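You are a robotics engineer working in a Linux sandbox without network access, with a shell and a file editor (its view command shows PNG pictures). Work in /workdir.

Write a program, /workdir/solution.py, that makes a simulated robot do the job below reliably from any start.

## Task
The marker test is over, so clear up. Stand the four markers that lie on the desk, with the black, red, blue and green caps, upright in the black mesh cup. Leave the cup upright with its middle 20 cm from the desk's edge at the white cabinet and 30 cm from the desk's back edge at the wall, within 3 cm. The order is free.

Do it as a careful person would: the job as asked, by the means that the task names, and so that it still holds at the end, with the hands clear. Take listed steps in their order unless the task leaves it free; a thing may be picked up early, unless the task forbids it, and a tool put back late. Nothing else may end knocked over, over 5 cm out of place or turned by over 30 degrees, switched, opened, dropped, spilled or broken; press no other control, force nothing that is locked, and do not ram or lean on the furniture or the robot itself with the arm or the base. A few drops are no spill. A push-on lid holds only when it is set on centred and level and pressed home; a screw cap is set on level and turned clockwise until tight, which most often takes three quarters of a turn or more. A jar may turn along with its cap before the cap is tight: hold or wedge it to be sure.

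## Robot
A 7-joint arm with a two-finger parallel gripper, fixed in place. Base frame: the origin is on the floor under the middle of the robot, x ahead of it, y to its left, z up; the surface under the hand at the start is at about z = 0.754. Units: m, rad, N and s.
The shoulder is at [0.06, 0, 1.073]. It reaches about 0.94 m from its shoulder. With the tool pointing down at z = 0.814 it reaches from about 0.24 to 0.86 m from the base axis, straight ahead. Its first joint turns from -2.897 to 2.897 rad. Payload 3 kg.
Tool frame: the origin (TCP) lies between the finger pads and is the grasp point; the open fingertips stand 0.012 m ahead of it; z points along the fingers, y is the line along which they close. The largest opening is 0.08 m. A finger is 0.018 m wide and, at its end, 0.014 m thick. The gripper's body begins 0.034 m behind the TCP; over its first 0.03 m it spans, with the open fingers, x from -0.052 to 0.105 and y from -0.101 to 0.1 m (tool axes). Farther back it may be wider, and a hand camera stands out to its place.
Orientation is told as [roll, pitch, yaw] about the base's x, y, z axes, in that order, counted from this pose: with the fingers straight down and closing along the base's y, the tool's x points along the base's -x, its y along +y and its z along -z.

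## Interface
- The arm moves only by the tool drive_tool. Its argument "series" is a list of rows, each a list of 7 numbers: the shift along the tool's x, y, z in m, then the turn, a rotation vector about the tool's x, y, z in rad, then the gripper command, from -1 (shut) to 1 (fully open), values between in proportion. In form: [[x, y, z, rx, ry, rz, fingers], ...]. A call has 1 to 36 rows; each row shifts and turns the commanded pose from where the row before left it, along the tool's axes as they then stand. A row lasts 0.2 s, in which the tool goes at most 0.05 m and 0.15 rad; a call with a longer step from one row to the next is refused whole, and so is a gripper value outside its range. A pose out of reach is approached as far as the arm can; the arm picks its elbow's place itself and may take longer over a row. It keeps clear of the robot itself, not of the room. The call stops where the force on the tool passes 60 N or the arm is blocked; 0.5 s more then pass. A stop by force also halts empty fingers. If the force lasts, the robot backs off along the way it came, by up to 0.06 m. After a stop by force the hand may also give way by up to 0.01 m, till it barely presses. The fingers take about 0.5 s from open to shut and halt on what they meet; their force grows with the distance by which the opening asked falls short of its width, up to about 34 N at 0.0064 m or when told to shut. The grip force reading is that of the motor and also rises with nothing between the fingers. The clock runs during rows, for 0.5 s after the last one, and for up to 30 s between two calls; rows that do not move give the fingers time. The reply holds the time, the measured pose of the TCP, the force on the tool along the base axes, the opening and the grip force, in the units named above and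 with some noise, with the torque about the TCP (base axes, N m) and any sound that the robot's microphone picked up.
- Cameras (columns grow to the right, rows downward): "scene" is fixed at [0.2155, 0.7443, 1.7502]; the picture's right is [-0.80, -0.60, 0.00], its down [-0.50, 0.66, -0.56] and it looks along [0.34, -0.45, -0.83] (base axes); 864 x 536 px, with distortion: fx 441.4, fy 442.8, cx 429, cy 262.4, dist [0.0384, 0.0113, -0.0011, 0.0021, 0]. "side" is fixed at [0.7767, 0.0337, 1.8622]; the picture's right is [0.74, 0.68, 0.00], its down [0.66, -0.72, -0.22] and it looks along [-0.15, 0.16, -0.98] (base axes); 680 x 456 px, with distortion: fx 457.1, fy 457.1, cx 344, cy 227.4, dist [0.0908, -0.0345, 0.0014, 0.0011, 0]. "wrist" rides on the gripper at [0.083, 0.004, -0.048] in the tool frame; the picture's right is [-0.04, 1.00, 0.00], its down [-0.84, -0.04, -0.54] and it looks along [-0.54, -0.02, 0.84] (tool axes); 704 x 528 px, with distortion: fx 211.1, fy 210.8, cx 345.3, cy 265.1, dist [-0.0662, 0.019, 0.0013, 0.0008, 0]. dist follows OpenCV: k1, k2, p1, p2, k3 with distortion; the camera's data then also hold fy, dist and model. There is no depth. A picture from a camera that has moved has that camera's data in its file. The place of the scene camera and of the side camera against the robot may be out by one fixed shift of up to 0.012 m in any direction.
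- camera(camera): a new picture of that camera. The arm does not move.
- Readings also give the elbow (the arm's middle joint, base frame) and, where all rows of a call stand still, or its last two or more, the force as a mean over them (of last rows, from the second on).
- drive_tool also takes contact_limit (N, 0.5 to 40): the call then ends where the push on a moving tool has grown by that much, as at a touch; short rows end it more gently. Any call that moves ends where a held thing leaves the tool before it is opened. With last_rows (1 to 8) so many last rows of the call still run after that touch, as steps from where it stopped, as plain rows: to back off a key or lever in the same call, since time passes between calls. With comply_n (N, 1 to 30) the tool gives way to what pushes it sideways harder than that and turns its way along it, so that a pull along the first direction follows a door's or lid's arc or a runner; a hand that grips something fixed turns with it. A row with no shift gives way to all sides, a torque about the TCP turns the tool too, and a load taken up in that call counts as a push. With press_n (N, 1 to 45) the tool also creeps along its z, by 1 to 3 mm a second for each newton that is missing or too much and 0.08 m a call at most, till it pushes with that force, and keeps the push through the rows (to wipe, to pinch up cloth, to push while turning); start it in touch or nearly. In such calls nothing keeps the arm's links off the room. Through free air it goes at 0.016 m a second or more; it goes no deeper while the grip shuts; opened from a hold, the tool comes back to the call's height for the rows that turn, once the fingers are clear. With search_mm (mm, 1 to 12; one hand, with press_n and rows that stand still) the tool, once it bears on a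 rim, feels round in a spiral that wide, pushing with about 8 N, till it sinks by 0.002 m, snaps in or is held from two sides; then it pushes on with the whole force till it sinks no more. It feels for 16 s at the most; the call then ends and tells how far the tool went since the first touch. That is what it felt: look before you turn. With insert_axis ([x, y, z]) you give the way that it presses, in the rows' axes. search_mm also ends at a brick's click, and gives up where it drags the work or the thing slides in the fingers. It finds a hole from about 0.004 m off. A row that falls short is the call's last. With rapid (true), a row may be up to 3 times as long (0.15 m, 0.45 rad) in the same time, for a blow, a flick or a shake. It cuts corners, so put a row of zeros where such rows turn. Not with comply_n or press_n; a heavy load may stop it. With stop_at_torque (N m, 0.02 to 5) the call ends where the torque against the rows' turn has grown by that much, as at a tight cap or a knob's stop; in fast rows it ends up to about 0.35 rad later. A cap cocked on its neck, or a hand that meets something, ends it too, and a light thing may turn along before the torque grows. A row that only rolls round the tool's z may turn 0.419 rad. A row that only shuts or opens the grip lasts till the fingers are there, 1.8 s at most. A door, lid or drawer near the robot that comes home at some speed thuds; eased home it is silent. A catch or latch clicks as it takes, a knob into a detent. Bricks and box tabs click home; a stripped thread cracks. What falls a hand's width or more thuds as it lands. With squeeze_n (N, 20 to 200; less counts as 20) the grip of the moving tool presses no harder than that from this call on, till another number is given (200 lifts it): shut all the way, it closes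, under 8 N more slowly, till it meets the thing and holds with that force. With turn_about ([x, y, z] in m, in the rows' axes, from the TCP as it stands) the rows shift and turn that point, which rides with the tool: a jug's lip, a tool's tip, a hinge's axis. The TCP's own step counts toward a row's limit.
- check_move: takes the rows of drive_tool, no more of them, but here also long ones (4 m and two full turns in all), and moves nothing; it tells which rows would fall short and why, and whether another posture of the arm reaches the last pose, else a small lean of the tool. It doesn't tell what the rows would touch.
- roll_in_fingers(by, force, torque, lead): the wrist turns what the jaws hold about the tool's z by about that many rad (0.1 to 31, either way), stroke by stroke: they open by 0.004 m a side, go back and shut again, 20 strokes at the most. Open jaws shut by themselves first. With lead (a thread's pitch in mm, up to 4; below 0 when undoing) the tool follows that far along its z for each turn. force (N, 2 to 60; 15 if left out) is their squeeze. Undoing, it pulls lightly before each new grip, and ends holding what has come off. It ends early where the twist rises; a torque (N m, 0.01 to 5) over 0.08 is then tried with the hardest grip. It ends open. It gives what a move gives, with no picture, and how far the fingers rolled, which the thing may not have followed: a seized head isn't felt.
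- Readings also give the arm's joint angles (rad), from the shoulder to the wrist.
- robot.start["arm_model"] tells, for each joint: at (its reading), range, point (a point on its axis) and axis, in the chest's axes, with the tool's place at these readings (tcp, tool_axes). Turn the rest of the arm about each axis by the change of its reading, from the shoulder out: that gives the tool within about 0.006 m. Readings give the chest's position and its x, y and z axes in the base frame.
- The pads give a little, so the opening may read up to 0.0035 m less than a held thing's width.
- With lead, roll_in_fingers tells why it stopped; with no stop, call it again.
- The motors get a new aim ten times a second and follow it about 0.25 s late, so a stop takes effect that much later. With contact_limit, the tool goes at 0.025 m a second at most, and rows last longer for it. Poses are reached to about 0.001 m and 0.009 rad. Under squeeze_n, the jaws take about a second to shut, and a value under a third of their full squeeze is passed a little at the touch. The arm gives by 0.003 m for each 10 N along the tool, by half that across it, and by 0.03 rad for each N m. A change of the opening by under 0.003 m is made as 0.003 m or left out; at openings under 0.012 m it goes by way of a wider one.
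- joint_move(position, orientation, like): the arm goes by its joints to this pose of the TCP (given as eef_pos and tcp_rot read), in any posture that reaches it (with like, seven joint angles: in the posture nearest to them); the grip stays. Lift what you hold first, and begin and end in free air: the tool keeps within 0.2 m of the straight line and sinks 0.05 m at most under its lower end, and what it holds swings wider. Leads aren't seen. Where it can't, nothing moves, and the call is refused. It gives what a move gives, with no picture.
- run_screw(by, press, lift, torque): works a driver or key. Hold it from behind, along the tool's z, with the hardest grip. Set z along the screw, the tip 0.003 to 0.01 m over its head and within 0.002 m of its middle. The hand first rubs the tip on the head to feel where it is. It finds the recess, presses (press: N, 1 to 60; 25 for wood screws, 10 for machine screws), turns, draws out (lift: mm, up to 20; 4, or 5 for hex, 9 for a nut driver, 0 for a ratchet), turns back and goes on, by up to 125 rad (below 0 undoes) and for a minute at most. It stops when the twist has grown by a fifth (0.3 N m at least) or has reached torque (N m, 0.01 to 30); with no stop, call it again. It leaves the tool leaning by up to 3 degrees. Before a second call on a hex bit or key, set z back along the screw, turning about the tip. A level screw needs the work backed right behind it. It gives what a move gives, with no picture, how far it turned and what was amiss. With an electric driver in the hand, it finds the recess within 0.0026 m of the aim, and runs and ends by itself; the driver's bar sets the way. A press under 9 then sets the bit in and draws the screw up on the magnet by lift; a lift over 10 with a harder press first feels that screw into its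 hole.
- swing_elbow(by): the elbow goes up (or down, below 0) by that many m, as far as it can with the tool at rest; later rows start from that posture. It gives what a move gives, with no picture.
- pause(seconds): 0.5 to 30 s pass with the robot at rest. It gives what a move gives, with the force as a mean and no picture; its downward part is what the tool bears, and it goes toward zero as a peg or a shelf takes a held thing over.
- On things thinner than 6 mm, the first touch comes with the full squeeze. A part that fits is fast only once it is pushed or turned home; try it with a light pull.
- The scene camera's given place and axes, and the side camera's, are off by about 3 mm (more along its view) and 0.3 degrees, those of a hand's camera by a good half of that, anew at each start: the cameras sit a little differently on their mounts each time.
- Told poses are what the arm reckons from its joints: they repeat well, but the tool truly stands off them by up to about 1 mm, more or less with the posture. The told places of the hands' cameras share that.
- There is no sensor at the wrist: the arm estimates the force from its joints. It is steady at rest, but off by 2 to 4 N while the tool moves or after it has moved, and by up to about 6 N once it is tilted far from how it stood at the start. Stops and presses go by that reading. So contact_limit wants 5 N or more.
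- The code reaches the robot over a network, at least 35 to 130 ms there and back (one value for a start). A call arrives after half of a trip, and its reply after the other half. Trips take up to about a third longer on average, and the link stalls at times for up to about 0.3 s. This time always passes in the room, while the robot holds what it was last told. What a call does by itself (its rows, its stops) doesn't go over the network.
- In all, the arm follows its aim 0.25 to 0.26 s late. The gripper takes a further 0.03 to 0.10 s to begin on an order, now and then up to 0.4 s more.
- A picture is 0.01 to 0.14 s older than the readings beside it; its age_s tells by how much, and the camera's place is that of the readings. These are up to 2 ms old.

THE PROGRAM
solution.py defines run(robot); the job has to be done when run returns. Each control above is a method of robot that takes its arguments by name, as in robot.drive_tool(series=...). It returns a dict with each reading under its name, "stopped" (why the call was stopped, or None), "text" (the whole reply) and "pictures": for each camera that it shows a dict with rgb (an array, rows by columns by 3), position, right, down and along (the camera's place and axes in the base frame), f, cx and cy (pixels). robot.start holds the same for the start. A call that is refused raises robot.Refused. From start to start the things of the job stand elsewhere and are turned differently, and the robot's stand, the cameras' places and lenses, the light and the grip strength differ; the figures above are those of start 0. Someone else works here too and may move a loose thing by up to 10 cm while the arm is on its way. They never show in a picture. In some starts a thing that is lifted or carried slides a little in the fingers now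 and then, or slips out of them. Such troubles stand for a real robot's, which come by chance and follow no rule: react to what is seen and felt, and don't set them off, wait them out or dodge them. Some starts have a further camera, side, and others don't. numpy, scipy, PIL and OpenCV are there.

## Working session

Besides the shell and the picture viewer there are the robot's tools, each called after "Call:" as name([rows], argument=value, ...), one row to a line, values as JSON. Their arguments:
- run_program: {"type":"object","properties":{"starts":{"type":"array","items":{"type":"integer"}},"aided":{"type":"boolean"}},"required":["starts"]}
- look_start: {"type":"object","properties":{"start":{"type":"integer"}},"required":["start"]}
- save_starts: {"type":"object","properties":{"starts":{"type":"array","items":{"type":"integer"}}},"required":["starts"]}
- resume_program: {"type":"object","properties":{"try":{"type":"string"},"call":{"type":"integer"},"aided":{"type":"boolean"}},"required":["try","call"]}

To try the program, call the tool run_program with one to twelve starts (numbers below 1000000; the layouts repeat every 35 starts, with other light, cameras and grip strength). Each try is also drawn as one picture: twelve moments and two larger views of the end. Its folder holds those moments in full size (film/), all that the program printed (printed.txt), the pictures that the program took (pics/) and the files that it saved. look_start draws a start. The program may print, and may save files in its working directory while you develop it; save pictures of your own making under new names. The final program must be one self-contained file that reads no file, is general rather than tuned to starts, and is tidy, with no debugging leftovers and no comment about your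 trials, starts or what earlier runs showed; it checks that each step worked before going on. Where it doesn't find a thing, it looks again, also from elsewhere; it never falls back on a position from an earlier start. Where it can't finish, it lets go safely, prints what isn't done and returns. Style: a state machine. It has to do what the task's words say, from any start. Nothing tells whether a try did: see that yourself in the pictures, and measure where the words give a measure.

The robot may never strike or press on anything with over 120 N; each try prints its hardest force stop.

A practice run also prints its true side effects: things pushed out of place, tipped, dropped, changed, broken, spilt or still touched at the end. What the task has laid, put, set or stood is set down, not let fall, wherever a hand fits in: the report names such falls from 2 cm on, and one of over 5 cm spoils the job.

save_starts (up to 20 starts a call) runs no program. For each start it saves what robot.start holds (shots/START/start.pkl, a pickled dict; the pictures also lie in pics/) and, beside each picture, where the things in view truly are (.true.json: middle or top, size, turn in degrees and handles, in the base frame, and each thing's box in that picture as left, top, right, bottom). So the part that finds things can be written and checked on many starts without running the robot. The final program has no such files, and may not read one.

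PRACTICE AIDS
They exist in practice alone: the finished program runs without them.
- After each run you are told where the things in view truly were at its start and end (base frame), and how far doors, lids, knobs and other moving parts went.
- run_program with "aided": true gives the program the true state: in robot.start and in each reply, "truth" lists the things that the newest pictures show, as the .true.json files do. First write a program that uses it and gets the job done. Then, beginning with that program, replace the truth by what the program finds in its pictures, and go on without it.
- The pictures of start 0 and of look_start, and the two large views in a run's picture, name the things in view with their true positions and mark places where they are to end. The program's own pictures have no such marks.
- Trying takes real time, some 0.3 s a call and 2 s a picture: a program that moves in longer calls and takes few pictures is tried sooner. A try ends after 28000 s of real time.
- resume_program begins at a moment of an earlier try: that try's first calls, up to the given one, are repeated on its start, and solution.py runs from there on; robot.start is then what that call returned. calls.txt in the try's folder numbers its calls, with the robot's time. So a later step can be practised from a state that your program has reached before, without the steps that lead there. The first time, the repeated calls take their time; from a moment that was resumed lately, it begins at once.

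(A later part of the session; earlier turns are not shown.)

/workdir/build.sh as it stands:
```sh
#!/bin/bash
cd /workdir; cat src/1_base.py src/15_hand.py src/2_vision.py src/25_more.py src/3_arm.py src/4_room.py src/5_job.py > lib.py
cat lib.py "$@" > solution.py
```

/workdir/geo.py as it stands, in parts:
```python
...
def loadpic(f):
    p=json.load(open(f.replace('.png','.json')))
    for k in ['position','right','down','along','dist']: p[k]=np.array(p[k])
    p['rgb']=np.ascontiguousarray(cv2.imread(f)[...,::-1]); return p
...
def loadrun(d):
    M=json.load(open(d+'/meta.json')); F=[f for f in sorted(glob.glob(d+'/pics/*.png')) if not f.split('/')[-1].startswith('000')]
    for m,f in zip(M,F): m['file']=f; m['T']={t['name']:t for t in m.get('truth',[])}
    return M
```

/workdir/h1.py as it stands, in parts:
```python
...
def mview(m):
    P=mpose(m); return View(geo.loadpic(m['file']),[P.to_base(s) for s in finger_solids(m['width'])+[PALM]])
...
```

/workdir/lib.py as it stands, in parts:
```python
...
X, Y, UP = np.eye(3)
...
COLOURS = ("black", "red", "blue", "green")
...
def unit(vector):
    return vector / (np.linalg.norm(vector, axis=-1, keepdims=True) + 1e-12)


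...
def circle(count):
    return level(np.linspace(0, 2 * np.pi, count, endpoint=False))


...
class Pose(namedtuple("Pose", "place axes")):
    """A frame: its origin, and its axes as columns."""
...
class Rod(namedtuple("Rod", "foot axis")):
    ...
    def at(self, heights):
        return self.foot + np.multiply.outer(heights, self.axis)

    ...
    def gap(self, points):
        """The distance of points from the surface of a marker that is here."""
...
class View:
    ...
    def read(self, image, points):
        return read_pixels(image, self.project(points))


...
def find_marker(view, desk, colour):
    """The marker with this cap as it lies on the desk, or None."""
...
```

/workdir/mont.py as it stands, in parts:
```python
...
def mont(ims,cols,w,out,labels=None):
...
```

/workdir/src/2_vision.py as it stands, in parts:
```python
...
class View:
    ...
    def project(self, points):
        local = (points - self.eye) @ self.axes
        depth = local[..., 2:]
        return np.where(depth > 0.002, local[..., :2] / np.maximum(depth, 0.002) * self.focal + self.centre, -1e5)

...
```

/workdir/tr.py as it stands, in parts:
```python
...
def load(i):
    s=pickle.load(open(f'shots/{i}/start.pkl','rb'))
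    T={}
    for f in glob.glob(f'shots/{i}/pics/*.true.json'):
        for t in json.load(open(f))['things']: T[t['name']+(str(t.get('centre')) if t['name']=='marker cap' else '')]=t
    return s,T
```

```bash
cd /workdir && ls runs/ && ls runs/010_start32 && cat runs/010_start32/printed.txt && grep -nE "STATE|TROUBLE|find_inside" runs/010_start32/log.txt | cut -c1-170 | tail -150
```

```text
003_start0
004_start0
005_start1
005_start13
005_start18
005_start2
005_start29
005_start3
005_start30
005_start4
005_start5
005_start6
005_start7
005_start8
006_start1
006_start29
006_start4
007_start0
007_start13
007_start18
007_start20
007_start23
007_start3
007_start32
007_start5
007_start6
007_start8
008_start10
008_start11
008_start13
008_start3
008_start7
008_start9
009_start12
009_start14
009_start18
009_start32
010_start12
010_start14
010_start18
010_start32
calls.txt
film
film.png
log.txt
meta.json
pics
printed.txt
solution.py
Not done: the red marker is not in the cup.
1:STATE survey None cup None cpu 0.4
9:STATE measure_desk None cup None cpu 1.0
20:STATE take_stock None cup [0.5792 0.5757 0.754 ] cpu 1.3
30:STATE choose None cup [0.5834 0.5764 0.7476] cpu 1.9
31:STATE take_cup None cup [0.5834 0.5764 0.7476] cpu 1.9
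41:STATE carry_cup None cup [0.5826 0.5759 0.7476] cpu 2.2
53:STATE choose None cup [0.4837 0.5708 0.7476] cpu 2.3
54:STATE take_marker blue cup [0.4837 0.5708 0.7476] cpu 2.4
66:STATE bring_marker blue cup [0.4837 0.5708 0.7476] cpu 2.7
72:STATE lower_marker blue cup [0.485  0.5689 0.7476] cpu 3.2
80:STATE release_marker blue cup [0.485  0.5689 0.7476] cpu 4.4
87:STATE inspect_cup blue cup [0.485  0.5689 0.7476] cpu 4.4
99:     find_inside ['blue'] [0.5079 0.5884 0.7516] [-0.3049 -0.4368  0.8463] [0.93 0.79]
100:STATE choose blue cup [0.4839 0.5684 0.7476] cpu 5.1
101:STATE take_marker green cup [0.4839 0.5684 0.7476] cpu 5.2
113:STATE bring_marker green cup [0.4839 0.5684 0.7476] cpu 5.5
119:STATE lower_marker green cup [0.4846 0.5684 0.7476] cpu 6.0
127:STATE release_marker green cup [0.4846 0.5684 0.7476] cpu 7.2
134:STATE inspect_cup green cup [0.4846 0.5684 0.7476] cpu 7.2
146:     find_inside ['blue'] [0.5079 0.5846 0.7516] [-0.3094 -0.408   0.859 ] [0.95 0.74]
147:     find_inside ['green'] [0.4599 0.5686 0.7516] [0.4534 0.1657 0.8758] [0.82 0.68]
148:STATE choose green cup [0.4839 0.5686 0.7476] cpu 8.1
149:STATE take_marker black cup [0.4839 0.5686 0.7476] cpu 8.1
161:STATE bring_marker black cup [0.4839 0.5686 0.7476] cpu 8.8
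168:STATE lower_marker black cup [0.4853 0.5689 0.7476] cpu 9.4
176:STATE release_marker black cup [0.4853 0.5689 0.7476] cpu 10.6
183:STATE inspect_cup black cup [0.4853 0.5689 0.7476] cpu 10.6
195:     find_inside ['black'] [0.48   0.5926 0.7516] [-0.2698 -0.2313  0.9347] [0.65 0.34]
196:     find_inside ['blue'] [0.512  0.5806 0.7516] [-0.301  -0.3903  0.8701] [0.86 0.71]
197:     find_inside ['green'] [0.46   0.5646 0.7516] [0.4825 0.1334 0.8657] [0.77 0.55]
198:STATE choose black cup [0.484  0.5686 0.7476] cpu 11.7
199:STATE take_marker red cup [0.484  0.5686 0.7476] cpu 11.7
211:STATE bring_marker red cup [0.484  0.5686 0.7476] cpu 12.1
217:STATE lower_marker red cup [0.4847 0.5684 0.7476] cpu 12.6
227:STATE release_marker red cup [0.4847 0.5684 0.7476] cpu 13.9
234:STATE inspect_cup red cup [0.4847 0.5684 0.7476] cpu 13.9
246:     find_inside ['black'] [0.4919 0.5646 0.7516] [-0.3645 -0.0665  0.9288] [0.68 0.35]
247:     find_inside ['red'] None [0.72 0.06]
248:     find_inside ['blue'] [0.5159 0.5726 0.7516] [-0.3188 -0.3288  0.889 ] [0.91 0.61]
249:     find_inside ['green'] [0.4639 0.5606 0.7516] [0.4597 0.147  0.8758] [0.71 0.34]
250:STATE choose red cup [0.4839 0.5686 0.7476] cpu 15.3
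251:STATE take_stock red cup [0.4839 0.5686 0.7476] cpu 15.3
267:STATE inspect_cup red cup [0.4843 0.571  0.7476] cpu 16.0
279:     find_inside ['black'] [0.4879 0.5605 0.7516] [-0.3313 -0.0286  0.9431] [0.74 0.32]
280:     find_inside ['blue'] [0.5159 0.5725 0.7516] [-0.3188 -0.3288  0.889 ] [0.93 0.59]
281:     find_inside ['green'] [0.4679 0.5605 0.7516] [0.4305 0.1494 0.8901] [0.71 0.36]
282:STATE choose red cup [0.4839 0.5685 0.7476] cpu 17.2
283:STATE take_marker red cup [0.4839 0.5685 0.7476] cpu 17.3
292:STATE take_marker red cup [0.4839 0.5685 0.7476] cpu 17.7
300:STATE take_stock red cup [0.4839 0.5685 0.7476] cpu 17.9
307:STATE inspect_cup red cup [0.4844 0.5709 0.7476] cpu 18.2
319:     find_inside ['black'] [0.4879 0.5604 0.7516] [-0.3313 -0.0286  0.9431] [0.75 0.32]
320:     find_inside ['blue'] [0.5159 0.5724 0.7516] [-0.3188 -0.3288  0.889 ] [0.93 0.59]
321:     find_inside ['green'] [0.4639 0.5604 0.7516] [0.4597 0.147  0.8758] [0.71 0.34]
322:STATE choose red cup [0.4839 0.5684 0.7476] cpu 19.3
323:STATE take_marker red cup [0.4839 0.5684 0.7476] cpu 19.3
331:STATE take_stock red cup [0.4839 0.5684 0.7476] cpu 20.0
351:STATE inspect_cup red cup [0.4845 0.5709 0.7476] cpu 20.7
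363:     find_inside ['black'] [0.4918 0.5647 0.7516] [-0.3645 -0.0665  0.9288] [0.7  0.36]
364:     find_inside ['blue'] [0.5158 0.5727 0.7516] [-0.3188 -0.3288  0.889 ] [0.93 0.58]
365:     find_inside ['green'] [0.4638 0.5607 0.7516] [0.4597 0.147  0.8758] [0.71 0.35]
366:STATE choose red cup [0.4838 0.5687 0.7476] cpu 21.8
367:STATE take_marker red cup [0.4838 0.5687 0.7476] cpu 21.9
376:STATE take_marker red cup [0.4838 0.5687 0.7476] cpu 22.4
384:STATE take_stock red cup [0.4838 0.5687 0.7476] cpu 22.6
391:STATE inspect_cup red cup [0.4842 0.5707 0.7476] cpu 22.8
403:     find_inside ['black'] [0.4878 0.5607 0.7516] [-0.3313 -0.0286  0.9431] [0.74 0.34]
404:     find_inside ['blue'] [0.5158 0.5727 0.7516] [-0.3188 -0.3288  0.889 ] [0.92 0.59]
405:     find_inside ['green'] [0.4638 0.5607 0.7516] [0.4597 0.147  0.8758] [0.72 0.36]
406:STATE choose red cup [0.4838 0.5687 0.7476] cpu 24.0
407:STATE take_marker red cup [0.4838 0.5687 0.7476] cpu 24.0
415:STATE take_stock red cup [0.4838 0.5687 0.7476] cpu 24.7
435:STATE inspect_cup red cup [0.4843 0.5711 0.7476] cpu 25.4
447:     find_inside ['black'] [0.488  0.5606 0.7516] [-0.3313 -0.0286  0.9431] [0.74 0.32]
448:     find_inside ['blue'] [0.516  0.5726 0.7516] [-0.3188 -0.3288  0.889 ] [0.92 0.6 ]
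449:     find_inside ['green'] [0.464  0.5606 0.7516] [0.4597 0.147  0.8758] [0.72 0.34]
450:STATE choose red cup [0.484  0.5686 0.7476] cpu 26.5
451:STATE take_marker red cup [0.484  0.5686 0.7476] cpu 26.6
460:STATE take_marker red cup [0.484  0.5686 0.7476] cpu 27.0
468:STATE take_stock red cup [0.484  0.5686 0.7476] cpu 27.3
475:STATE inspect_cup red cup [0.4841 0.5709 0.7476] cpu 27.5
487:     find_inside ['black'] [0.488  0.5605 0.7516] [-0.3313 -0.0286  0.9431] [0.71 0.33]
488:     find_inside ['blue'] [0.516  0.5725 0.7516] [-0.3188 -0.3288  0.889 ] [0.92 0.6 ]
489:     find_inside ['green'] [0.464  0.5605 0.7516] [0.4597 0.147  0.8758] [0.72 0.33]
490:STATE choose red cup [0.484  0.5685 0.7476] cpu 28.7
491:STATE take_marker red cup [0.484  0.5685 0.7476] cpu 28.7
499:STATE take_stock red cup [0.484  0.5685 0.7476] cpu 29.3
509:STATE inspect_cup red cup [0.4842 0.5708 0.7476] cpu 29.6
521:     find_inside ['black'] [0.4878 0.5607 0.7516] [-0.3313 -0.0286  0.9431] [0.74 0.3 ]
522:     find_inside ['blue'] [0.5158 0.5727 0.7516] [-0.3188 -0.3288  0.889 ] [0.92 0.6 ]
523:     find_inside ['green'] [0.4638 0.5607 0.7516] [0.4597 0.147  0.8758] [0.72 0.36]
524:STATE choose red cup [0.4838 0.5687 0.7476] cpu 30.8
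525:STATE give_up red cup [0.4838 0.5687 0.7476] cpu 30.8
```

```bash
cd /workdir && sed -n 228,300p runs/010_start32/log.txt | cut -c1-200; ls runs/010_start32/pics | head -100 | tr '\n' ' '; cat mont.py; cat geo.py; cat h1.py
```

```text
  148 drive 241.8 [0.463, 0.551, 0.8639] F [1.5, 0.0, -2.6] w 0.0149 19.9 q [1.35, 1.06, -0.2, 1.22, -0.98, 1.6, -0.84] {'contact_limit': 6} 
  149 drive 242.6 [0.4642, 0.5514, 0.8643] F [2.7, -0.3, -0.9] w 0.0182 0.1 q [1.35, 1.06, -0.2, 1.22, -0.98, 1.6, -0.84]  
  150 drive 243.4 [0.4642, 0.5514, 0.8643] F [2.5, -0.3, -0.7] w 0.0231 0.0 q [1.35, 1.06, -0.2, 1.22, -0.98, 1.6, -0.84]  
  151 drive 244.2 [0.4639, 0.5514, 0.8784] F [1.2, -0.5, -2.8] w 0.0231 0.0 q [1.35, 1.03, -0.2, 1.24, -0.98, 1.61, -0.85]  
  152 drive 246.0 [0.4782, 0.5673, 0.8789] F [1.4, -1.3, -2.0] w 0.0231 0.0 q [1.34, 1.12, -0.2, 1.09, -0.98, 1.63, -0.91] {'contact_limit': 6} 
  153 drive 249.7 [0.479, 0.5679, 0.9693] F [2.4, -1.7, -2.7] w 0.0231 0.1 q [1.35, 0.95, -0.22, 1.16, -1.0, 1.67, -0.99]  
STATE inspect_cup red cup [0.4847 0.5684 0.7476] cpu 13.9
  154 drive 250.9 [0.4789, 0.568, 0.9692] F [2.3, -1.6, -3.0] w 0.0799 0.1 q [1.35, 0.95, -0.22, 1.16, -1.0, 1.67, -0.99]  
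  155 joint 252.6 [0.4356, 0.5793, 0.9577] F [0.9, -1.3, -1.5] w 0.0799 0.0 q [1.44, 0.65, -0.22, 1.71, -1.35, 1.24, -0.83]  
  156 PIC wrist [('red-c', [0.472, 0.568, 0.818], 21)]
  157 joint 254.8 [0.3664, 0.6446, 0.9175] F [2.3, -1.2, -2.4] w 0.0799 0.0 q [1.53, 1.12, -0.22, 0.99, -0.96, 1.7, -0.99]  
  158 PIC wrist []
  159 joint 257.0 [0.357, 0.5939, 0.9176] F [0.2, -1.2, -1.9] w 0.0799 0.1 q [1.55, 0.75, -0.18, 1.69, -1.35, 1.43, -0.67]  
  160 joint 258.5 [0.3465, 0.5436, 0.9171] F [-0.5, -0.1, -0.9] w 0.0799 0.1 q [1.44, 0.44, -0.13, 2.15, -1.77, 1.09, -0.56]  
  161 PIC wrist []
     find_cup [] [0.4835 0.5686 0.7476] 
     find_cup [] [0.4836 0.5688 0.7476] 
     find_cup [] [0.4845 0.5685 0.7476] 
     find_inside ['black'] [0.4919 0.5646 0.7516] [-0.3645 -0.0665  0.9288] [0.68 0.35]
     find_inside ['red'] None [0.72 0.06]
     find_inside ['blue'] [0.5159 0.5726 0.7516] [-0.3188 -0.3288  0.889 ] [0.91 0.61]
     find_inside ['green'] [0.4639 0.5606 0.7516] [0.4597 0.147  0.8758] [0.71 0.34]
STATE choose red cup [0.4839 0.5686 0.7476] cpu 15.3
STATE take_stock red cup [0.4839 0.5686 0.7476] cpu 15.3
  162 joint 262.0 [0.3669, 0.5637, 0.9969] F [0.0, -1.3, -1.3] w 0.0799 0.0 q [1.32, 0.52, -0.03, 1.63, -0.82, 1.41, -0.13]  
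  163 joint 263.9 [0.3871, 0.5838, 1.0774] F [1.0, -2.1, -2.1] w 0.0799 0.0 q [1.03, 0.52, 0.03, 1.28, 0.04, 1.53, 0.26]  
  164 PIC wrist []
     find_cup [] [0.4843 0.571  0.7476] 
     find_marker ['red'] None 
  165 joint 266.0 [0.1748, 0.5711, 1.0776] F [0.8, -0.8, -0.9] w 0.0799 0.1 q [1.25, 0.2, 0.09, 1.76, 0.09, 1.35, 0.54]  
  166 PIC wrist []
     find_marker ['red'] None 
  167 joint 268.4 [0.3568, 0.3875, 1.0779] F [0.8, -0.6, -2.3] w 0.0799 0.2 q [0.99, -0.06, -0.08, 2.09, 0.02, 1.32, 0.12]  
  168 PIC wrist []
     find_marker ['red'] None 
  169 joint 270.8 [0.2679, 0.5418, 1.078] F [0.9, -0.4, -1.4] w 0.0799 0.0 q [1.11, 0.21, 0.08, 1.75, 0.04, 1.37, 0.4]  
  170 joint 272.8 [0.178, 0.6971, 1.0774] F [1.1, -0.2, -0.9] w 0.0799 0.1 q [1.31, 0.68, 0.1, 1.03, 0.05, 1.6, 0.61]  
  171 PIC wrist []
     find_marker ['red'] [0.4812 0.5401 0.7556] [0.9798 0.2001 0.    ] 
STATE inspect_cup red cup [0.4843 0.571  0.7476] cpu 16.0
  172 joint 274.9 [0.3084, 0.639, 1.0178] F [0.4, 0.0, -1.9] w 0.0799 0.0 q [1.4, 0.65, -0.02, 1.32, -0.65, 1.5, -0.11]  
  173 joint 276.8 [0.4369, 0.5809, 0.9575] F [0.6, -1.4, -1.5] w 0.0799 0.0 q [1.42, 0.65, -0.2, 1.71, -1.36, 1.24, -0.84]  
  174 PIC wrist []
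  175 joint 279.7 [0.3665, 0.6464, 0.9175] F [1.5, -1.4, -1.3] w 0.0799 0.0 q [1.51, 1.13, -0.19, 0.97, -0.98, 1.72, -0.99]  
  176 PIC wrist []
  177 joint 281.9 [0.3565, 0.596, 0.9179] F [0.1, -0.4, -0.3] w 0.0799 0.1 q [1.54, 0.75, -0.16, 1.69, -1.36, 1.42, -0.67]  
  178 joint 283.4 [0.3466, 0.5455, 0.9177] F [0.2, 0.7, -0.1] w 0.0799 0.2 q [1.51, 0.44, -0.2, 2.14, -1.75, 1.06, -0.56]  
  179 PIC wrist []
     find_cup [] [0.4833 0.5684 0.7476] 
     find_cup [] [0.4836 0.5687 0.7476] 
     find_cup [] [0.4849 0.5684 0.7476] 
     find_inside ['black'] [0.4879 0.5605 0.7516] [-0.3313 -0.0286  0.9431] [0.74 0.32]
     find_inside ['blue'] [0.5159 0.5725 0.7516] [-0.3188 -0.3288  0.889 ] [0.93 0.59]
     find_inside ['green'] [0.4679 0.5605 0.7516] [0.4305 0.1494 0.8901] [0.71 0.36]
STATE choose red cup [0.4839 0.5685 0.7476] cpu 17.2
STATE take_marker red cup [0.4839 0.5685 0.7476] cpu 17.3
  180 drive 287.8 [0.3467, 0.5458, 0.9177] F [-0.3, 0.4, -0.3] w 0.038 0.0 q [1.51, 0.44, -0.2, 2.14, -1.75, 1.06, -0.56]  
  181 joint 289.2 [0.3469, 0.5452, 0.9974] F [-1.2, 0.5, -1.0] w 0.038 0.2 q [1.5, 0.26, -0.19, 2.18, -1.7, 1.06, -0.72]  
  182 joint 290.8 [0.4325, 0.5527, 0.9883] F [-0.3, -1.2, -1.6] w 0.038 0.1 q [1.3, 0.48, -0.11, 1.78, -1.14, 1.17, -1.32]  
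  183 joint 292.5 [0.5176, 0.5587, 0.9795] F [-0.7, -0.8, -2.1] w 0.038 0.0 q [0.98, 0.69, 0.05, 1.33, -0.64, 1.28, -1.93]  
  184 joint 294.1 [0.6029, 0.5654, 0.9706] F [0.5, 0.3, -0.8] w 0.038 0.0 q [0.75, 0.94, 0.11, 0.89, -0.09, 1.32, -2.5]  
  185 joint 295.2 [0.6035, 0.565, 0.8906] F [-0.2, -1.2, -0.8] w 0.038 0.0 q [0.74, 1.0, 0.11, 0.98, -0.11, 1.17, -2.5]  
  186 PIC wrist [('blank', [0.905, 0.261, 0.854], None)]
     find_marker ['red'] [0.2098 0.5345 0.7556] [-0.9429  0.333   0.    ] 
STATE take_marker red cup [0.4839 0.5685 0.7476] cpu 17.7
  187 joint 297.6 [0.5058, 0.5657, 0.9714] F [1.0, 0.3, -0.9] w 0.038 0.1 q [0.93, 0.64, -0.0, 1.39, -0.11, 1.13, -1.68]  
  188 joint 299.6 [0.4072, 0.5664, 0.9718] F [0.0, 0.0, -1.1] w 0.038 0.0 q [1.15, 0.47, -0.11, 1.68, -0.16, 1.03, -0.79]  
  189 joint 301.6 [0.3091, 0.5676, 0.9716] F [0.8, 0.0, -0.7] w 0.038 0.1 q [1.42, 0.35, -0.23, 1.88, -0.19, 0.97, 0.13]  
  190 joint 303.8 [0.2111, 0.5676, 0.972] F [-1.1, -0.3, -1.4] w 0.038 0.0 q [1.77, 0.28, -0.41, 1.99, -0.18, 0.96, 1.04]  
  191 joint 305.8 [0.1134, 0.5682, 0.8928] F [0.8, -1.0, -2.6] w 0.038 0.0 q [2.04, 0.4, -0.52, 2.08, -0.07, 0.79, 1.94]  
  192 PIC wrist []
     find_marker ['red'] None 
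STATE take_stock red cup [0.4839 0.5685 0.7476] cpu 17.9
000_scene.json 000_scene.png 000_side.json 000_side.png 000_wrist.json 000_wrist.png 001_scene.json 001_scene.png 002_side.json 002_side.png 005_wrist.json 005_wrist.png 020_wrist.json 020_wrist.png 022_wrist.json 022_wrist.png 025_wrist.json 025_wrist.png 042_wrist.json 042_wrist.png 047_wrist.json 047_wrist.png 049_wrist.json 049_wrist.png 057_wrist.json 057_wrist.png 059_wrist.json 059_wrist.png 064_wrist.json 064_wrist.png 075_wrist.json 075_wrist.png 077_wrist.json 077_wrist.png 081_wrist.json 081_wrist.png 086_wrist.json 086_wrist.png 088_wrist.json 088_wrist.png 096_wrist.json 096_wrist.png 098_wrist.json 098_wrist.png 102_wrist.json 102_wrist.png 112_wrist.json 112_wrist.png 114_wrist.json 114_wrist.png 118_wrist.json 118_wrist.png 123_wrist.json 123_wrist.png 125_wrist.json 125_wrist.png 133_wrist.json 133_wrist.png 135_wrist.json 135_wrist.png 139_wrist.json 139_wrist.png 149_wrist.json 149_wrist.png 151_wrist.json 151_wrist.png 154_wrist.json 154_wrist.png 159_wrist.json 159_wrist.png 161_wrist.json 161_wrist.png 168_wrist.json 168_wrist.png 172_wrist.json 172_wrist.png 176_wrist.json 176_wrist.png 185_wrist.json 185_wrist.png 188_wrist.json 188_wrist.png 191_wrist.json 191_wrist.png 194_wrist.json 194_wrist.png 196_wrist.json 196_wrist.png 199_wrist.json 199_wrist.png 202_wrist.json 202_wrist.png 205_wrist.json 205_wrist.png 207_wrist.json 207_wrist.png 211_wrist.json 211_wrist.png 218_wrist.json 218_wrist.png import cv2,numpy as np
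def mont(ims,cols,w,out,labels=None):
    h=int(w*ims[0].shape[0]/ims[0].shape[1]); L=[]
    for i,im in enumerate(ims):
        im=cv2.resize(im,(w,h),interpolation=cv2.INTER_AREA if w<im.shape[1] else cv2.INTER_CUBIC)
        if labels: cv2.putText(im,str(labels[i]),(5,20),0,0.6,(0,255,255),2)
        L.append(im)
    while len(L)%cols: L.append(np.zeros_like(L[0]))
    cv2.imwrite(out,np.vstack([np.hstack(L[i:i+cols]) for i in range(0,len(L),cols)]))
import numpy as np,cv2
def project(p,P):
    d=np.asarray(P,float)-p['position']
    z=d@p['along']; zz=np.maximum(z,1e-4)
    x=d@p['right']/zz; y=d@p['down']/zz
    k1,k2,p1,p2,k3=p['dist']; r=x*x+y*y; g=1+r*(k1+r*(k2+r*k3))
    u=p['f']*(x*g+2*p1*x*y+p2*(r+2*x*x))+p['cx']; v=p['fy']*(y*g+p1*(r+2*y*y)+2*p2*x*y)+p['cy']
    return np.stack([np.where(z>0.01,u,-1e4),v],-1)
def deskframe(T):
    d=T['wooden desk']; 
    b=np.array(T['blue-capped marker']['centre']);r=np.array(T['red-capped marker']['centre'])
    a=np.arctan2(*(r-b)[1::-1])-np.arctan2(0.28,0.14)
    R=np.array([[np.cos(a),-np.sin(a),0],[np.sin(a),np.cos(a),0],[0,0,1]])
    return np.array(d['top']),R
def sample(p,P):
    uv=project(p,P).astype(np.float32)
    return cv2.remap(p['rgb'],uv[...,0],uv[...,1],cv2.INTER_LINEAR)
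import json
def loadpic(f):
    p=json.load(open(f.replace('.png','.json')))
    for k in ['position','right','down','along','dist']: p[k]=np.array(p[k])
    p['rgb']=np.ascontiguousarray(cv2.imread(f)[...,::-1]); return p
import glob
def loadrun(d):
    M=json.load(open(d+'/meta.json')); F=[f for f in sorted(glob.glob(d+'/pics/*.png')) if not f.split('/')[-1].startswith('000')]
    for m,f in zip(M,F): m['file']=f; m['T']={t['name']:t for t in m.get('truth',[])}
    return M
from lib import *
import geo,glob,sys
np.set_printoptions(precision=1,suppress=True,linewidth=200)
def mpose(m): return Pose(np.array(m['pos']),Rotation.from_euler('xyz',m['rot']).as_matrix()@DOWNWARD)
def mview(m):
    P=mpose(m); return View(geo.loadpic(m['file']),[P.to_base(s) for s in finger_solids(m['width'])+[PALM]])
def trod(m,c):
    t=m['T'].get(c+'-capped marker')
    if t is None: return None
    p=np.array(t['centre']); caps=[np.array(k['centre']) for k in m['truth'] if k['name']=='marker cap' and abs(k['tilt']-t['tilt'])<=1 and abs(k['yaw']-t['yaw'])<=1]
    caps=[k for k in caps if abs(np.linalg.norm(k-p)-0.0593)<0.002 and abs(np.degrees(np.arccos(abs(unit(k-p)[2])))-t['tilt'])<3]
    if not caps: return None
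    a=unit(caps[0]-p); return Rod(p-0.069*a,a)
if __name__=='__main__':
  for d in sorted(sum([glob.glob('runs/'+a+'*') for a in sys.argv[1:]],[])):
    o={}
    for m in geo.loadrun(d):
        if ':' in m['tag']:
            s,c=m['tag'].split(':')
            if not m['held']: continue
        else:
            c,_,s=m['tag'].partition('_')
            if s not in('grip','lifted','over','in') or c=='cup' or m['cam']!='wrist': continue
        t=m['T'].get(c+'-capped marker')
        if t: o.setdefault(c,[]).append(mpose(m).to_local(t['centre'])*1000)
    print(d[5:],*[c[:3]+':'+('%.0f,%.0f'%tuple(np.mean(v,0)[::2]) if np.ptp(v,axis=0).max()<1.8 else ' > '.join('%.0f,%.0f,%.0f'%tuple(x) for x in v)) for c,v in o.items()],sep=' | ')
```

```bash
cd /workdir && ./build.sh src/dev.py && cat > f1.py <<'E'
from h1 import *
import lib, pickle, time
from multiprocessing import Pool
np.set_printoptions(precision=3,suppress=True,linewidth=200)
def do(d):
    out=[]
    M=geo.loadrun(d); T={}
    for m in M:
        T.update(m['T'])
        st=m['tag'].split(':')[0]
        if m['desk'] is None or m['held'] or st not in('take_stock','take_marker','final_check') or 'file' not in m: continue
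        desk=Pose(np.array(m['desk'][0]),np.array(m['desk'][1])); v=mview(m)
        for c in COLOURS:
            t=T.get(c+'-capped marker')
            if t is None: continue
            lying=t['tilt']>70
            if lying and st=='take_marker' and m['tag'].split(':')[1]!=c: continue
            r=find_marker(v,desk,c)
            e=None if r is None else np.linalg.norm(r.at(0.069)-t['centre'])
            out.append((m['file'],st,c,lying,e,r,m['cup']))
    return out
if __name__=='__main__':
    D=sorted(sum([glob.glob('runs/'+a+'*') for a in sys.argv[1:]],[]))
    with Pool(2) as p: R=sum(p.map(do,D),[])
    pickle.dump(R,open('/tmp/f1.pkl','wb'))
    print('lying',sum(r[3] for r in R),'missed',sum(r[3] and r[4] is None for r in R),'wrong',sum(r[3] and r[4] is not None and r[4]>0.012 for r in R))
    print('standing',sum(not r[3] for r in R),'false',sum(not r[3] and r[4] is not None for r in R))
    for r in R:
        if r[4] is not None and (not r[3] or r[4]>0.012): print(r[0],r[1],r[2],r[3],round(r[4],3),r[5].at(0.128), round(r[5].gap(np.array(r[6])),3))
E
OMP_NUM_THREADS=1 OPENBLAS_NUM_THREADS=1 python f1.py 008 010 2>&1 | tail -70
```

```text
lying 125 missed 1 wrong 4
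standing 260 false 97
Traceback (most recent call last):
  File "/workdir/f1.py", line 29, in <module>
    if r[4] is not None and (not r[3] or r[4]>0.012): print(r[0],r[1],r[2],r[3],round(r[4],3),r[5].at(0.128), round(r[5].gap(np.array(r[6])),3))
                                                                                                              ~~~~~^^^^^^^^^^^^^^^^^^^^^^^^^^^^
TypeError: type numpy.ndarray doesn't define __round__ method
```

```bash
cd /workdir && sed -i 's/round(r\[5\].gap(np.array(r\[6\])),3)/round(float(r[5].gap(np.array(r[6]))),3)/' f1.py && python - <<'E'
from lib import *
import pickle
np.set_printoptions(precision=3,suppress=True,linewidth=200)
R=pickle.load(open('/tmp/f1.pkl','rb'))
for r in R:
    if r[4] is not None and (not r[3] or r[4]>0.012) and not ('010_start32' in r[0] and int(r[0].split('/')[-1][:3])>240): print(r[0][5:],r[1],r[2],r[3],round(r[4],3),r[5].at(0.128), round(float(r[5].gap(np.array(r[6]))),3))
E
```

```text
008_start10/pics/160_wrist.png take_marker black False 0.332 [ 0.918 -0.049  0.766] 0.256
008_start10/pics/191_wrist.png final_check black False 0.156 [0.742 0.061 0.766] 0.058
008_start10/pics/191_wrist.png final_check red False 0.15 [0.837 0.003 0.766] 0.057
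008_start10/pics/191_wrist.png final_check blue False 0.138 [ 0.845 -0.002  0.766] 0.064
008_start11/pics/154_wrist.png take_marker black False 0.147 [0.705 0.131 0.754] 0.048
008_start11/pics/187_wrist.png final_check black False 0.472 [0.191 0.16  0.754] 0.447
008_start13/pics/126_wrist.png take_marker blue False 0.817 [0.63  0.91  0.765] 0.719
008_start13/pics/161_wrist.png take_marker black False 0.142 [0.688 0.139 0.765] 0.045
008_start13/pics/194_wrist.png final_check black False 0.489 [0.181 0.085 0.765] 0.454
008_start3/pics/196_wrist.png final_check black False 0.138 [0.728 0.026 0.766] 0.032
008_start3/pics/196_wrist.png final_check red False 0.131 [ 0.817 -0.05   0.766] 0.036
008_start3/pics/196_wrist.png final_check blue False 0.139 [ 0.841 -0.065  0.766] 0.061
008_start7/pics/130_wrist.png take_marker green False 0.075 [0.662 0.063 0.762] 0.004
008_start7/pics/133_wrist.png take_marker green False 0.088 [0.629 0.036 0.762] 0.026
008_start7/pics/168_wrist.png take_marker black False 0.196 [ 0.726 -0.036  0.762] 0.097
008_start7/pics/168_wrist.png take_marker blue False 0.748 [0.834 0.704 0.762] 0.654
008_start7/pics/210_wrist.png final_check black False 0.162 [ 0.676 -0.02   0.762] 0.059
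008_start9/pics/159_wrist.png take_marker black False 0.167 [ 0.774 -0.015  0.757] 0.067
008_start9/pics/161_wrist.png take_marker black False 0.352 [0.603 0.418 0.757] 0.344
008_start9/pics/192_wrist.png final_check black False 0.505 [0.279 0.239 0.757] 0.468
010_start12/pics/197_wrist.png final_check red False 0.068 [0.8   0.076 0.752] 0.012
010_start12/pics/197_wrist.png final_check blue False 0.073 [0.7   0.075 0.752] 0.001
010_start12/pics/197_wrist.png final_check green False 0.097 [0.726 0.052 0.752] 0.024
010_start14/pics/084_wrist.png take_marker blue False 0.319 [ 0.989 -0.157  0.758] 0.254
010_start14/pics/123_wrist.png take_marker green False 0.334 [0.446 0.326 0.758] 0.293
010_start14/pics/192_wrist.png final_check black False 0.08 [ 0.803 -0.007  0.758] 0.004
010_start14/pics/192_wrist.png final_check blue False 0.074 [0.68  0.012 0.758] 0.006
010_start14/pics/192_wrist.png final_check green False 0.069 [ 0.756 -0.051  0.758] 0.02
010_start18/pics/017_wrist.png take_stock black True 0.048 [0.553 0.385 0.749] 0.311
010_start18/pics/017_wrist.png take_stock blue True 0.051 [0.504 0.187 0.749] 0.111
010_start18/pics/043_wrist.png take_marker blue True 0.044 [0.497 0.187 0.749] 0.145
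010_start18/pics/086_wrist.png take_marker blue False 0.114 [0.877 0.013 0.749] 0.03
010_start18/pics/121_wrist.png take_marker blue False 0.299 [ 0.904 -0.082  0.749] 0.221
010_start18/pics/125_wrist.png take_stock black True 0.014 [0.519 0.388 0.749] 0.29
010_start18/pics/125_wrist.png take_stock blue False 0.067 [0.745 0.041 0.749] 0.025
010_start18/pics/125_wrist.png take_stock green False 0.066 [0.818 0.071 0.749] 0.003
010_start18/pics/139_wrist.png take_marker blue False 0.325 [ 0.925 -0.102  0.749] 0.249
010_start18/pics/175_wrist.png take_marker black False 0.361 [0.608 0.46  0.749] 0.344
010_start18/pics/177_wrist.png take_marker black False 0.361 [0.607 0.46  0.749] 0.344
010_start18/pics/239_wrist.png final_check black False 0.385 [ 0.929 -0.122  0.749] 0.278
010_start18/pics/239_wrist.png final_check red False 0.065 [0.795 0.033 0.749] 0.001
010_start18/pics/239_wrist.png final_check blue False 0.068 [0.724 0.063 0.749] 0.017
010_start18/pics/239_wrist.png final_check green False 0.065 [0.804 0.084 0.749] 0.012
010_start32/pics/086_wrist.png take_marker blue False 0.161 [0.685 0.619 0.756] 0.08
010_start32/pics/123_wrist.png take_marker blue False 0.172 [0.704 0.588 0.756] 0.094
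010_start32/pics/159_wrist.png take_marker blue False 0.181 [0.715 0.514 0.756] 0.109
010_start32/pics/159_wrist.png take_marker green False 0.075 [0.47  0.55  0.756] 0.012
010_start32/pics/161_wrist.png take_marker green False 0.082 [0.482 0.554 0.756] 0.009
010_start32/pics/194_wrist.png take_stock blue False 0.071 [0.532 0.531 0.756] 0.03
010_start32/pics/194_wrist.png take_stock green False 0.069 [0.582 0.6   0.756] 0.016
010_start32/pics/196_wrist.png take_stock black False 0.371 [0.768 0.557 0.756] 0.266
010_start32/pics/196_wrist.png take_stock blue False 0.082 [0.606 0.542 0.756] 0.009
010_start32/pics/199_wrist.png take_stock black False 0.588 [0.059 0.974 0.756] 0.575
010_start32/pics/199_wrist.png take_stock blue False 0.137 [0.55  0.602 0.756] 0.058
010_start32/pics/199_wrist.png take_stock green False 0.094 [0.587 0.667 0.756] 0.015
010_start32/pics/202_wrist.png take_stock black False 0.191 [0.576 0.532 0.756] 0.081
010_start32/pics/202_wrist.png take_stock red False 0.1 [0.607 0.566 0.756] 0.021
010_start32/pics/202_wrist.png take_stock green False 0.116 [0.648 0.557 0.756] 0.037
010_start32/pics/218_wrist.png take_marker black False 0.275 [0.136 0.536 0.756] 0.221
010_start32/pics/218_wrist.png take_marker red False 0.333 [0.089 0.577 0.756] 0.273
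010_start32/pics/218_wrist.png take_marker blue False 0.208 [0.245 0.481 0.756] 0.127
010_start32/pics/218_wrist.png take_marker green False 0.245 [0.311 0.561 0.756] 0.155
010_start32/pics/229_wrist.png take_stock red False 0.146 [0.532 0.618 0.756] 0.051
010_start32/pics/229_wrist.png take_stock blue False 0.071 [0.532 0.531 0.756] 0.03
010_start32/pics/229_wrist.png take_stock green False 0.068 [0.581 0.6   0.756] 0.015
```

```bash
cd /workdir && cat > f2.py <<'E'
from h1 import *
import pickle,mont
R=pickle.load(open('/tmp/f1.pkl','rb'))
sel=[r for r in R if r[4] is not None and ((r[3] and r[4]>0.012) or (not r[3] and float(r[5].gap(np.array(r[6])))>0.2)) and not ('010_start32' in r[0] and int(r[0].split('/')[-1][:3])>240)]
ims=[];L=[]
for r in sel[:24]:
    p=geo.loadpic(r[0]); im=p['rgb'][...,::-1].copy(); uv=geo.project(p,r[5].at(np.array([0,0.111,0.145])))
    c=uv.mean(0); s=max(60,np.ptp(uv,axis=0).max()*0.9); k=150/s
    im=cv2.warpAffine(im,np.array([[k,0,150-k*c[0]],[0,k,150-k*c[1]]]),(300,300),flags=cv2.INTER_CUBIC)
    for u in uv: cv2.circle(im,tuple(((u-c)*k+150).astype(int)),3,(255,0,255),1)
    ims.append(im);L.append(r[0][5:].replace('_start','_').replace('/pics','')[:10]+r[2])
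mont.mont(ims,6,260,'v/a.png',L)
E
python f2.py; grep -nE "STATE|TROUBLE|find_marker" runs/010_start18/log.txt | cut -c1-120 | head -60
```

```text
1:STATE survey None cup None cpu 0.3
8:STATE measure_desk None cup None cpu 1.0
18:STATE take_stock None cup [0.6348 0.0605 0.754 ] cpu 1.3
23:     find_marker ['black'] [0.6805 0.3773 0.7488] [-0.998   0.0636  0.    ] 
24:     find_marker ['red'] [0.7368 0.4552 0.7488] [-0.9981  0.0618  0.    ] 
25:     find_marker ['blue'] [0.632  0.1793 0.7488] [-0.9983  0.0582  0.    ] 
26:     find_marker ['green'] [0.6556 0.2781 0.7488] [-0.9978  0.0656  0.    ] 
27:STATE choose None cup [0.6351 0.0542 0.7408] cpu 1.8
28:STATE take_cup None cup [0.6351 0.0542 0.7408] cpu 1.8
38:STATE carry_cup None cup [0.6361 0.054  0.7408] cpu 2.1
50:STATE choose None cup [0.7508 0.0988 0.7408] cpu 2.3
51:STATE take_marker blue cup [0.7508 0.0988 0.7408] cpu 2.3
56:     find_marker ['blue'] [0.6246 0.1772 0.7488] [-0.997   0.0769  0.    ] 
59:     find_marker ['blue'] [0.5809 0.1811 0.7488] [-0.998   0.0631  0.    ] 
60:STATE take_marker blue cup [0.7508 0.0988 0.7408] cpu 2.7
63:     find_marker ['blue'] [0.578  0.1813 0.7488] [-0.998   0.0635  0.    ] 
66:     find_marker ['blue'] [0.578  0.1807 0.7488] [-0.998   0.0629  0.    ] 
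70:STATE bring_marker blue cup [0.7508 0.0988 0.7408] cpu 3.0
76:STATE lower_marker blue cup [0.753  0.1006 0.7408] cpu 3.5
84:STATE release_marker blue cup [0.753  0.1006 0.7408] cpu 4.7
91:STATE inspect_cup blue cup [0.753  0.1006 0.7408] cpu 4.7
104:STATE choose blue cup [0.7506 0.1007 0.7408] cpu 5.4
105:STATE take_marker green cup [0.7506 0.1007 0.7408] cpu 5.5
110:     find_marker ['green'] [0.6543 0.2768 0.7488] [-0.998   0.0637  0.    ] 
113:     find_marker ['green'] [0.6566 0.2758 0.7488] [-0.9979  0.0647  0.    ] 
117:STATE bring_marker green cup [0.7506 0.1007 0.7408] cpu 5.8
123:STATE lower_marker green cup [0.7512 0.099  0.7408] cpu 6.3
131:STATE release_marker green cup [0.7512 0.099  0.7408] cpu 7.5
136:STATE inspect_cup green cup [0.7512 0.099  0.7408] cpu 7.5
150:STATE choose green cup [0.7501 0.1007 0.7408] cpu 8.4
151:STATE take_marker black cup [0.7501 0.1007 0.7408] cpu 8.5
156:     find_marker ['black'] None 
157:STATE take_stock black cup [0.7501 0.1007 0.7408] cpu 8.8
163:     find_marker ['black'] [0.6469 0.3798 0.7488] [-0.9981  0.0621  0.    ] 
164:     find_marker ['red'] [0.7365 0.4553 0.7488] [-0.998   0.0628  0.    ] 
165:STATE inspect_cup black cup [0.7495 0.0978 0.7408] cpu 9.3
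179:STATE choose black cup [0.7502 0.1006 0.7408] cpu 10.2
180:STATE take_marker black cup [0.7502 0.1006 0.7408] cpu 10.3
185:     find_marker ['black'] [0.6316 0.3785 0.7488] [-0.9984  0.0562  0.    ] 
188:     find_marker ['black'] [0.6391 0.377  0.7488] [-0.9977  0.0682  0.    ] 
192:STATE bring_marker black cup [0.7502 0.1006 0.7408] cpu 10.9
199:STATE lower_marker black cup [0.7514 0.0987 0.7408] cpu 11.4
207:STATE release_marker black cup [0.7514 0.0987 0.7408] cpu 12.6
214:STATE inspect_cup black cup [0.7514 0.0987 0.7408] cpu 12.6
229:STATE choose black cup [0.7501 0.1008 0.7408] cpu 13.8
230:STATE take_marker red cup [0.7501 0.1008 0.7408] cpu 13.8
235:     find_marker ['red'] [0.7352 0.4521 0.7488] [-0.998   0.0638  0.    ] 
238:     find_marker ['red'] [0.7367 0.4518 0.7488] [-0.998   0.0629  0.    ] 
242:STATE bring_marker red cup [0.7501 0.1008 0.7408] cpu 14.2
248:STATE lower_marker red cup [0.7514 0.0982 0.7408] cpu 14.7
257:STATE bring_marker red cup [0.7514 0.0982 0.7408] cpu 15.5
262:STATE lower_marker red cup [0.7509 0.0988 0.7408] cpu 16.0
273:STATE bring_marker red cup [0.7509 0.0988 0.7408] cpu 17.3
280:STATE lower_marker red cup [0.7466 0.1    0.7408] cpu 17.9
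291:STATE release_marker red cup [0.7466 0.1    0.7408] cpu 19.1
298:STATE inspect_cup red cup [0.7466 0.1    0.7408] cpu 19.2
317:STATE choose red cup [0.7377 0.1036 0.7408] cpu 20.7
318:STATE final_check red cup [0.7377 0.1036 0.7408] cpu 20.7
```

View /workdir/v/a.png

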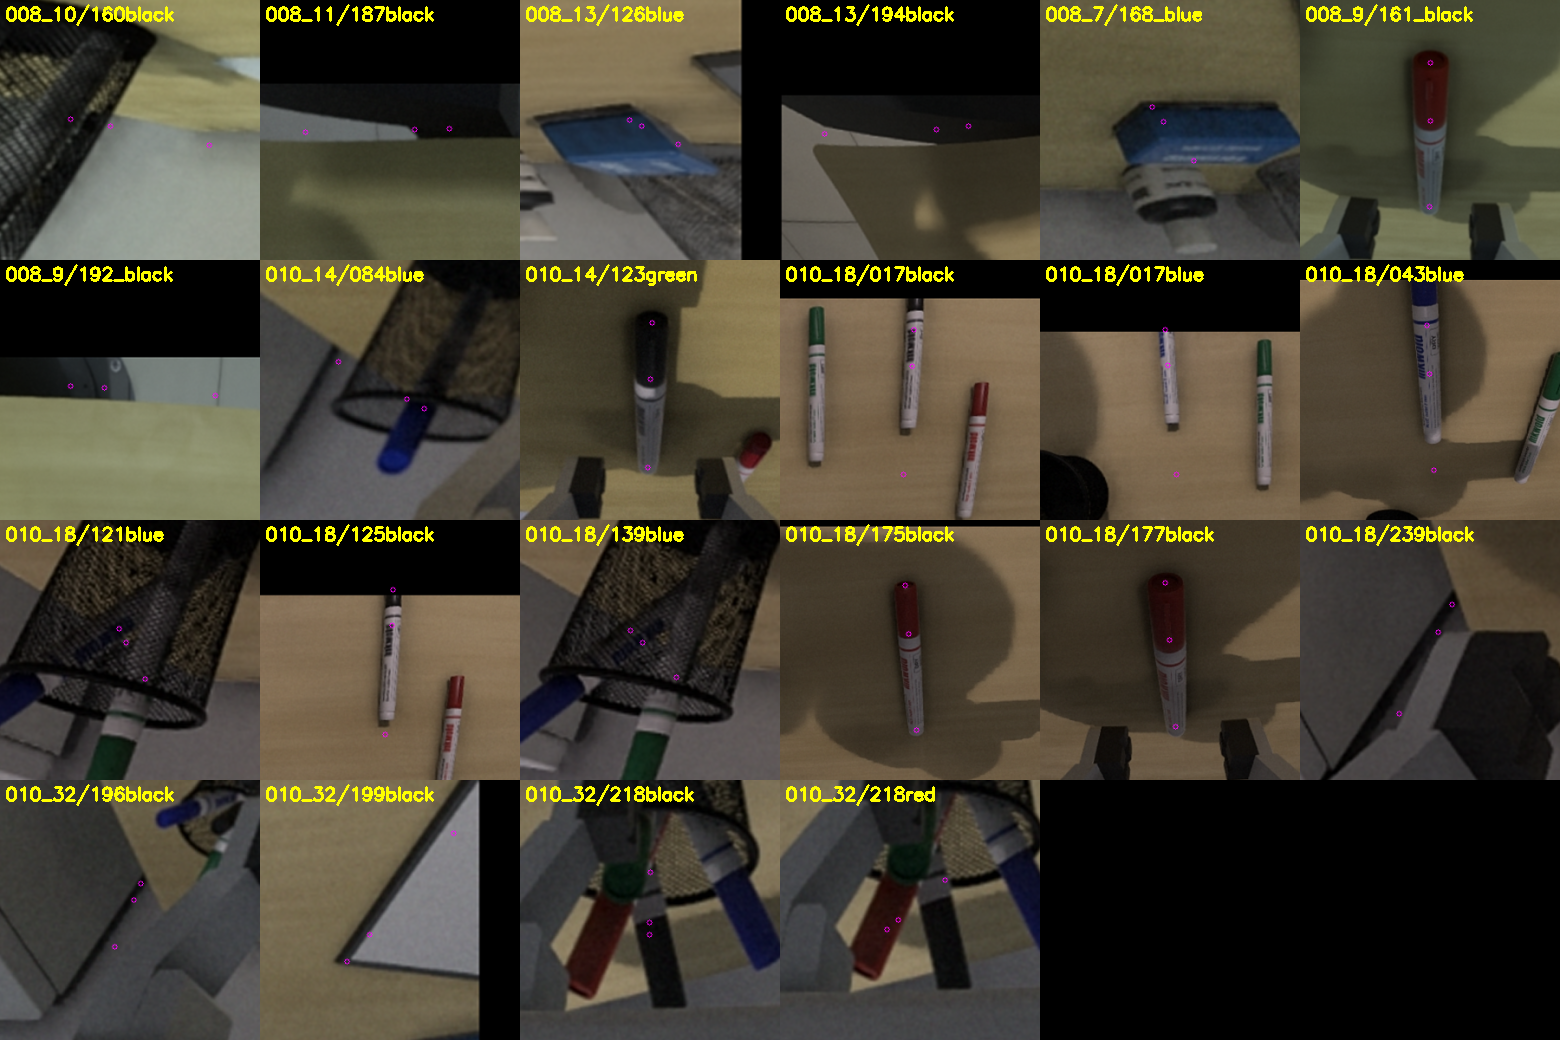

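```bash
cd /workdir && cat > f3.py <<'E'
from h1 import *
import lib, pickle, time
from multiprocessing import Pool
def feats(view,r,c):
    side=np.cross(UP,r.axis)
    def share(img,P):
        vis=view.read(view.visible,P); return view.read(img*view.visible,P).sum()/max(vis.sum(),1e-6), vis.mean()
    cap=r.at(np.linspace(0.116,0.14,7)); bar=r.at(np.linspace(0.006,0.105,20))
    whole=r.at(np.linspace(0,0.145,20))
    F={}
    cs={k:share(view.caps[k],cap)[0] for k in COLOURS}
    F['cap']=cs[c]; F['other']=max(v for k,v in cs.items() if k!=c); F['capvis']=view.read(view.visible,r.at(np.linspace(0.11,0.155,10))).mean()
    F['white'],F['barvis']=share(view.white,bar); F['woodbar']=share(view.wood,bar)[0]
    fl=[share(view.wood,whole+s*0.02*side)[0] for s in(1,-1)]
    F['flmin'],F['flmax']=min(fl),max(fl)
    F['steep']=unit(view.eye-r.at(0.07))[2]
    return F
def do(d):
    out=[]
    M=geo.loadrun(d); T={}
    for m in M:
        T.update(m['T'])
        st=m['tag'].split(':')[0]
        if m.get('desk') is None or m['held'] or st not in('take_stock','take_marker','final_check','take_cup') or 'file' not in m: continue
        if '010_start32' in d and m['n']>200: break
        desk=Pose(np.array(m['desk'][0]),np.array(m['desk'][1])); v=mview(m)
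        for c in COLOURS:
            t=T.get(c+'-capped marker')
            if t is None: continue
            lying=t['tilt']>70
            r=find_marker(v,desk,c)
            e=None if r is None else np.linalg.norm(r.at(0.069)-t['centre'])
            out.append(dict(f=m['file'],st=st,c=c,lying=lying,e=e,r=r,cup=m['cup'],target=st=='take_marker' and m['tag'].split(':')[1]==c,F=None if r is None else feats(v,r,c)))
    return out
if __name__=='__main__':
    D=sorted(sum([glob.glob('runs/'+a+'*') for a in sys.argv[1:]],[]))
    with Pool(2) as p: R=sum(p.map(do,D),[])
    pickle.dump(R,open('/tmp/f3.pkl','wb'))
E
cat > f4.py <<'E'
from lib import *
import pickle
np.set_printoptions(precision=2,suppress=True,linewidth=200)
R=pickle.load(open('/tmp/f3.pkl','rb'))
good=[r for r in R if r['e'] is not None and r['lying'] and r['e']<0.015]; bad=[r for r in R if r['e'] is not None and not(r['lying'] and r['e']<0.015)]
tg=[r for r in good if r['target']]
print('good',len(good),'target good',len(tg),'of',sum(r['target'] and r['lying'] for r in R),'stock good',sum(r['st']=='take_stock' for r in good),'of',sum(r['st']=='take_stock' and r['lying'] for r in R),'bad',len(bad))
for k in good[0]['F']:
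    print(k.ljust(8),'target',np.percentile([r['F'][k] for r in tg],[0,2,50,98,100]),'good',np.percentile([r['F'][k] for r in good],[0,2,50,98,100]),'bad',np.percentile([r['F'][k] for r in bad],[0,10,30,50,70,90,100]) if bad else '')
if len(bad)<30:
    for r in bad: print(r['f'][5:],r['st'],r['c'],r['lying'],round(r['e'],3),round(float(r['r'].gap(np.array(r['cup']))),3),{k:round(float(v),2) for k,v in r['F'].items()})
for r in R:
    if r['target'] and r['lying'] and r['e'] is None: print('MISS',r['f'],r['c'])
E
export OMP_NUM_THREADS=1 OPENBLAS_NUM_THREADS=1; time python f3.py 006 007 008 010; python f4.py
```

```text
good 524 target good 179 of 181 stock good 130 of 153 bad 232
cap      target [0.96 0.99 1.   1.   1.  ] good [0.   0.01 1.   1.   1.  ] bad [0.   0.   0.13 0.74 0.94 1.   1.  ]
other    target [0.   0.   0.   0.   0.01] good [0.   0.   0.   0.01 0.09] bad [0.   0.   0.   0.   0.05 0.92 1.  ]
capvis   target [0.7 1.  1.  1.  1. ] good [0.  0.2 1.  1.  1. ] bad [0.  0.6 1.  1.  1.  1.  1. ]
white    target [0.91 0.92 0.99 1.   1.  ] good [0.56 0.64 0.96 1.   1.  ] bad [0.   0.33 0.52 0.6  0.72 0.95 1.  ]
barvis   target [1. 1. 1. 1. 1.] good [0.05 0.99 1.   1.   1.  ] bad [0.   0.89 1.   1.   1.   1.   1.  ]
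woodbar  target [0.   0.   0.   0.02 0.02] good [0.   0.   0.   0.24 0.29] bad [0.   0.   0.   0.06 0.35 0.45 0.88]
flmin    target [0.99 1.   1.   1.   1.  ] good [0.   0.46 1.   1.   1.  ] bad [0.   0.   0.16 0.47 0.99 1.   1.  ]
flmax    target [0.99 1.   1.   1.   1.  ] good [0.84 0.99 1.   1.   1.  ] bad [0.   0.37 0.76 1.   1.   1.   1.  ]
steep    target [0.42 0.43 0.7  0.82 0.99] good [0.21 0.27 0.71 0.97 0.99] bad [0.11 0.17 0.27 0.54 0.69 0.91 0.99]
MISS runs/010_start18/pics/121_wrist.png black
real	1m15.713s
user	2m16.991s
sys	0m2.346s
```

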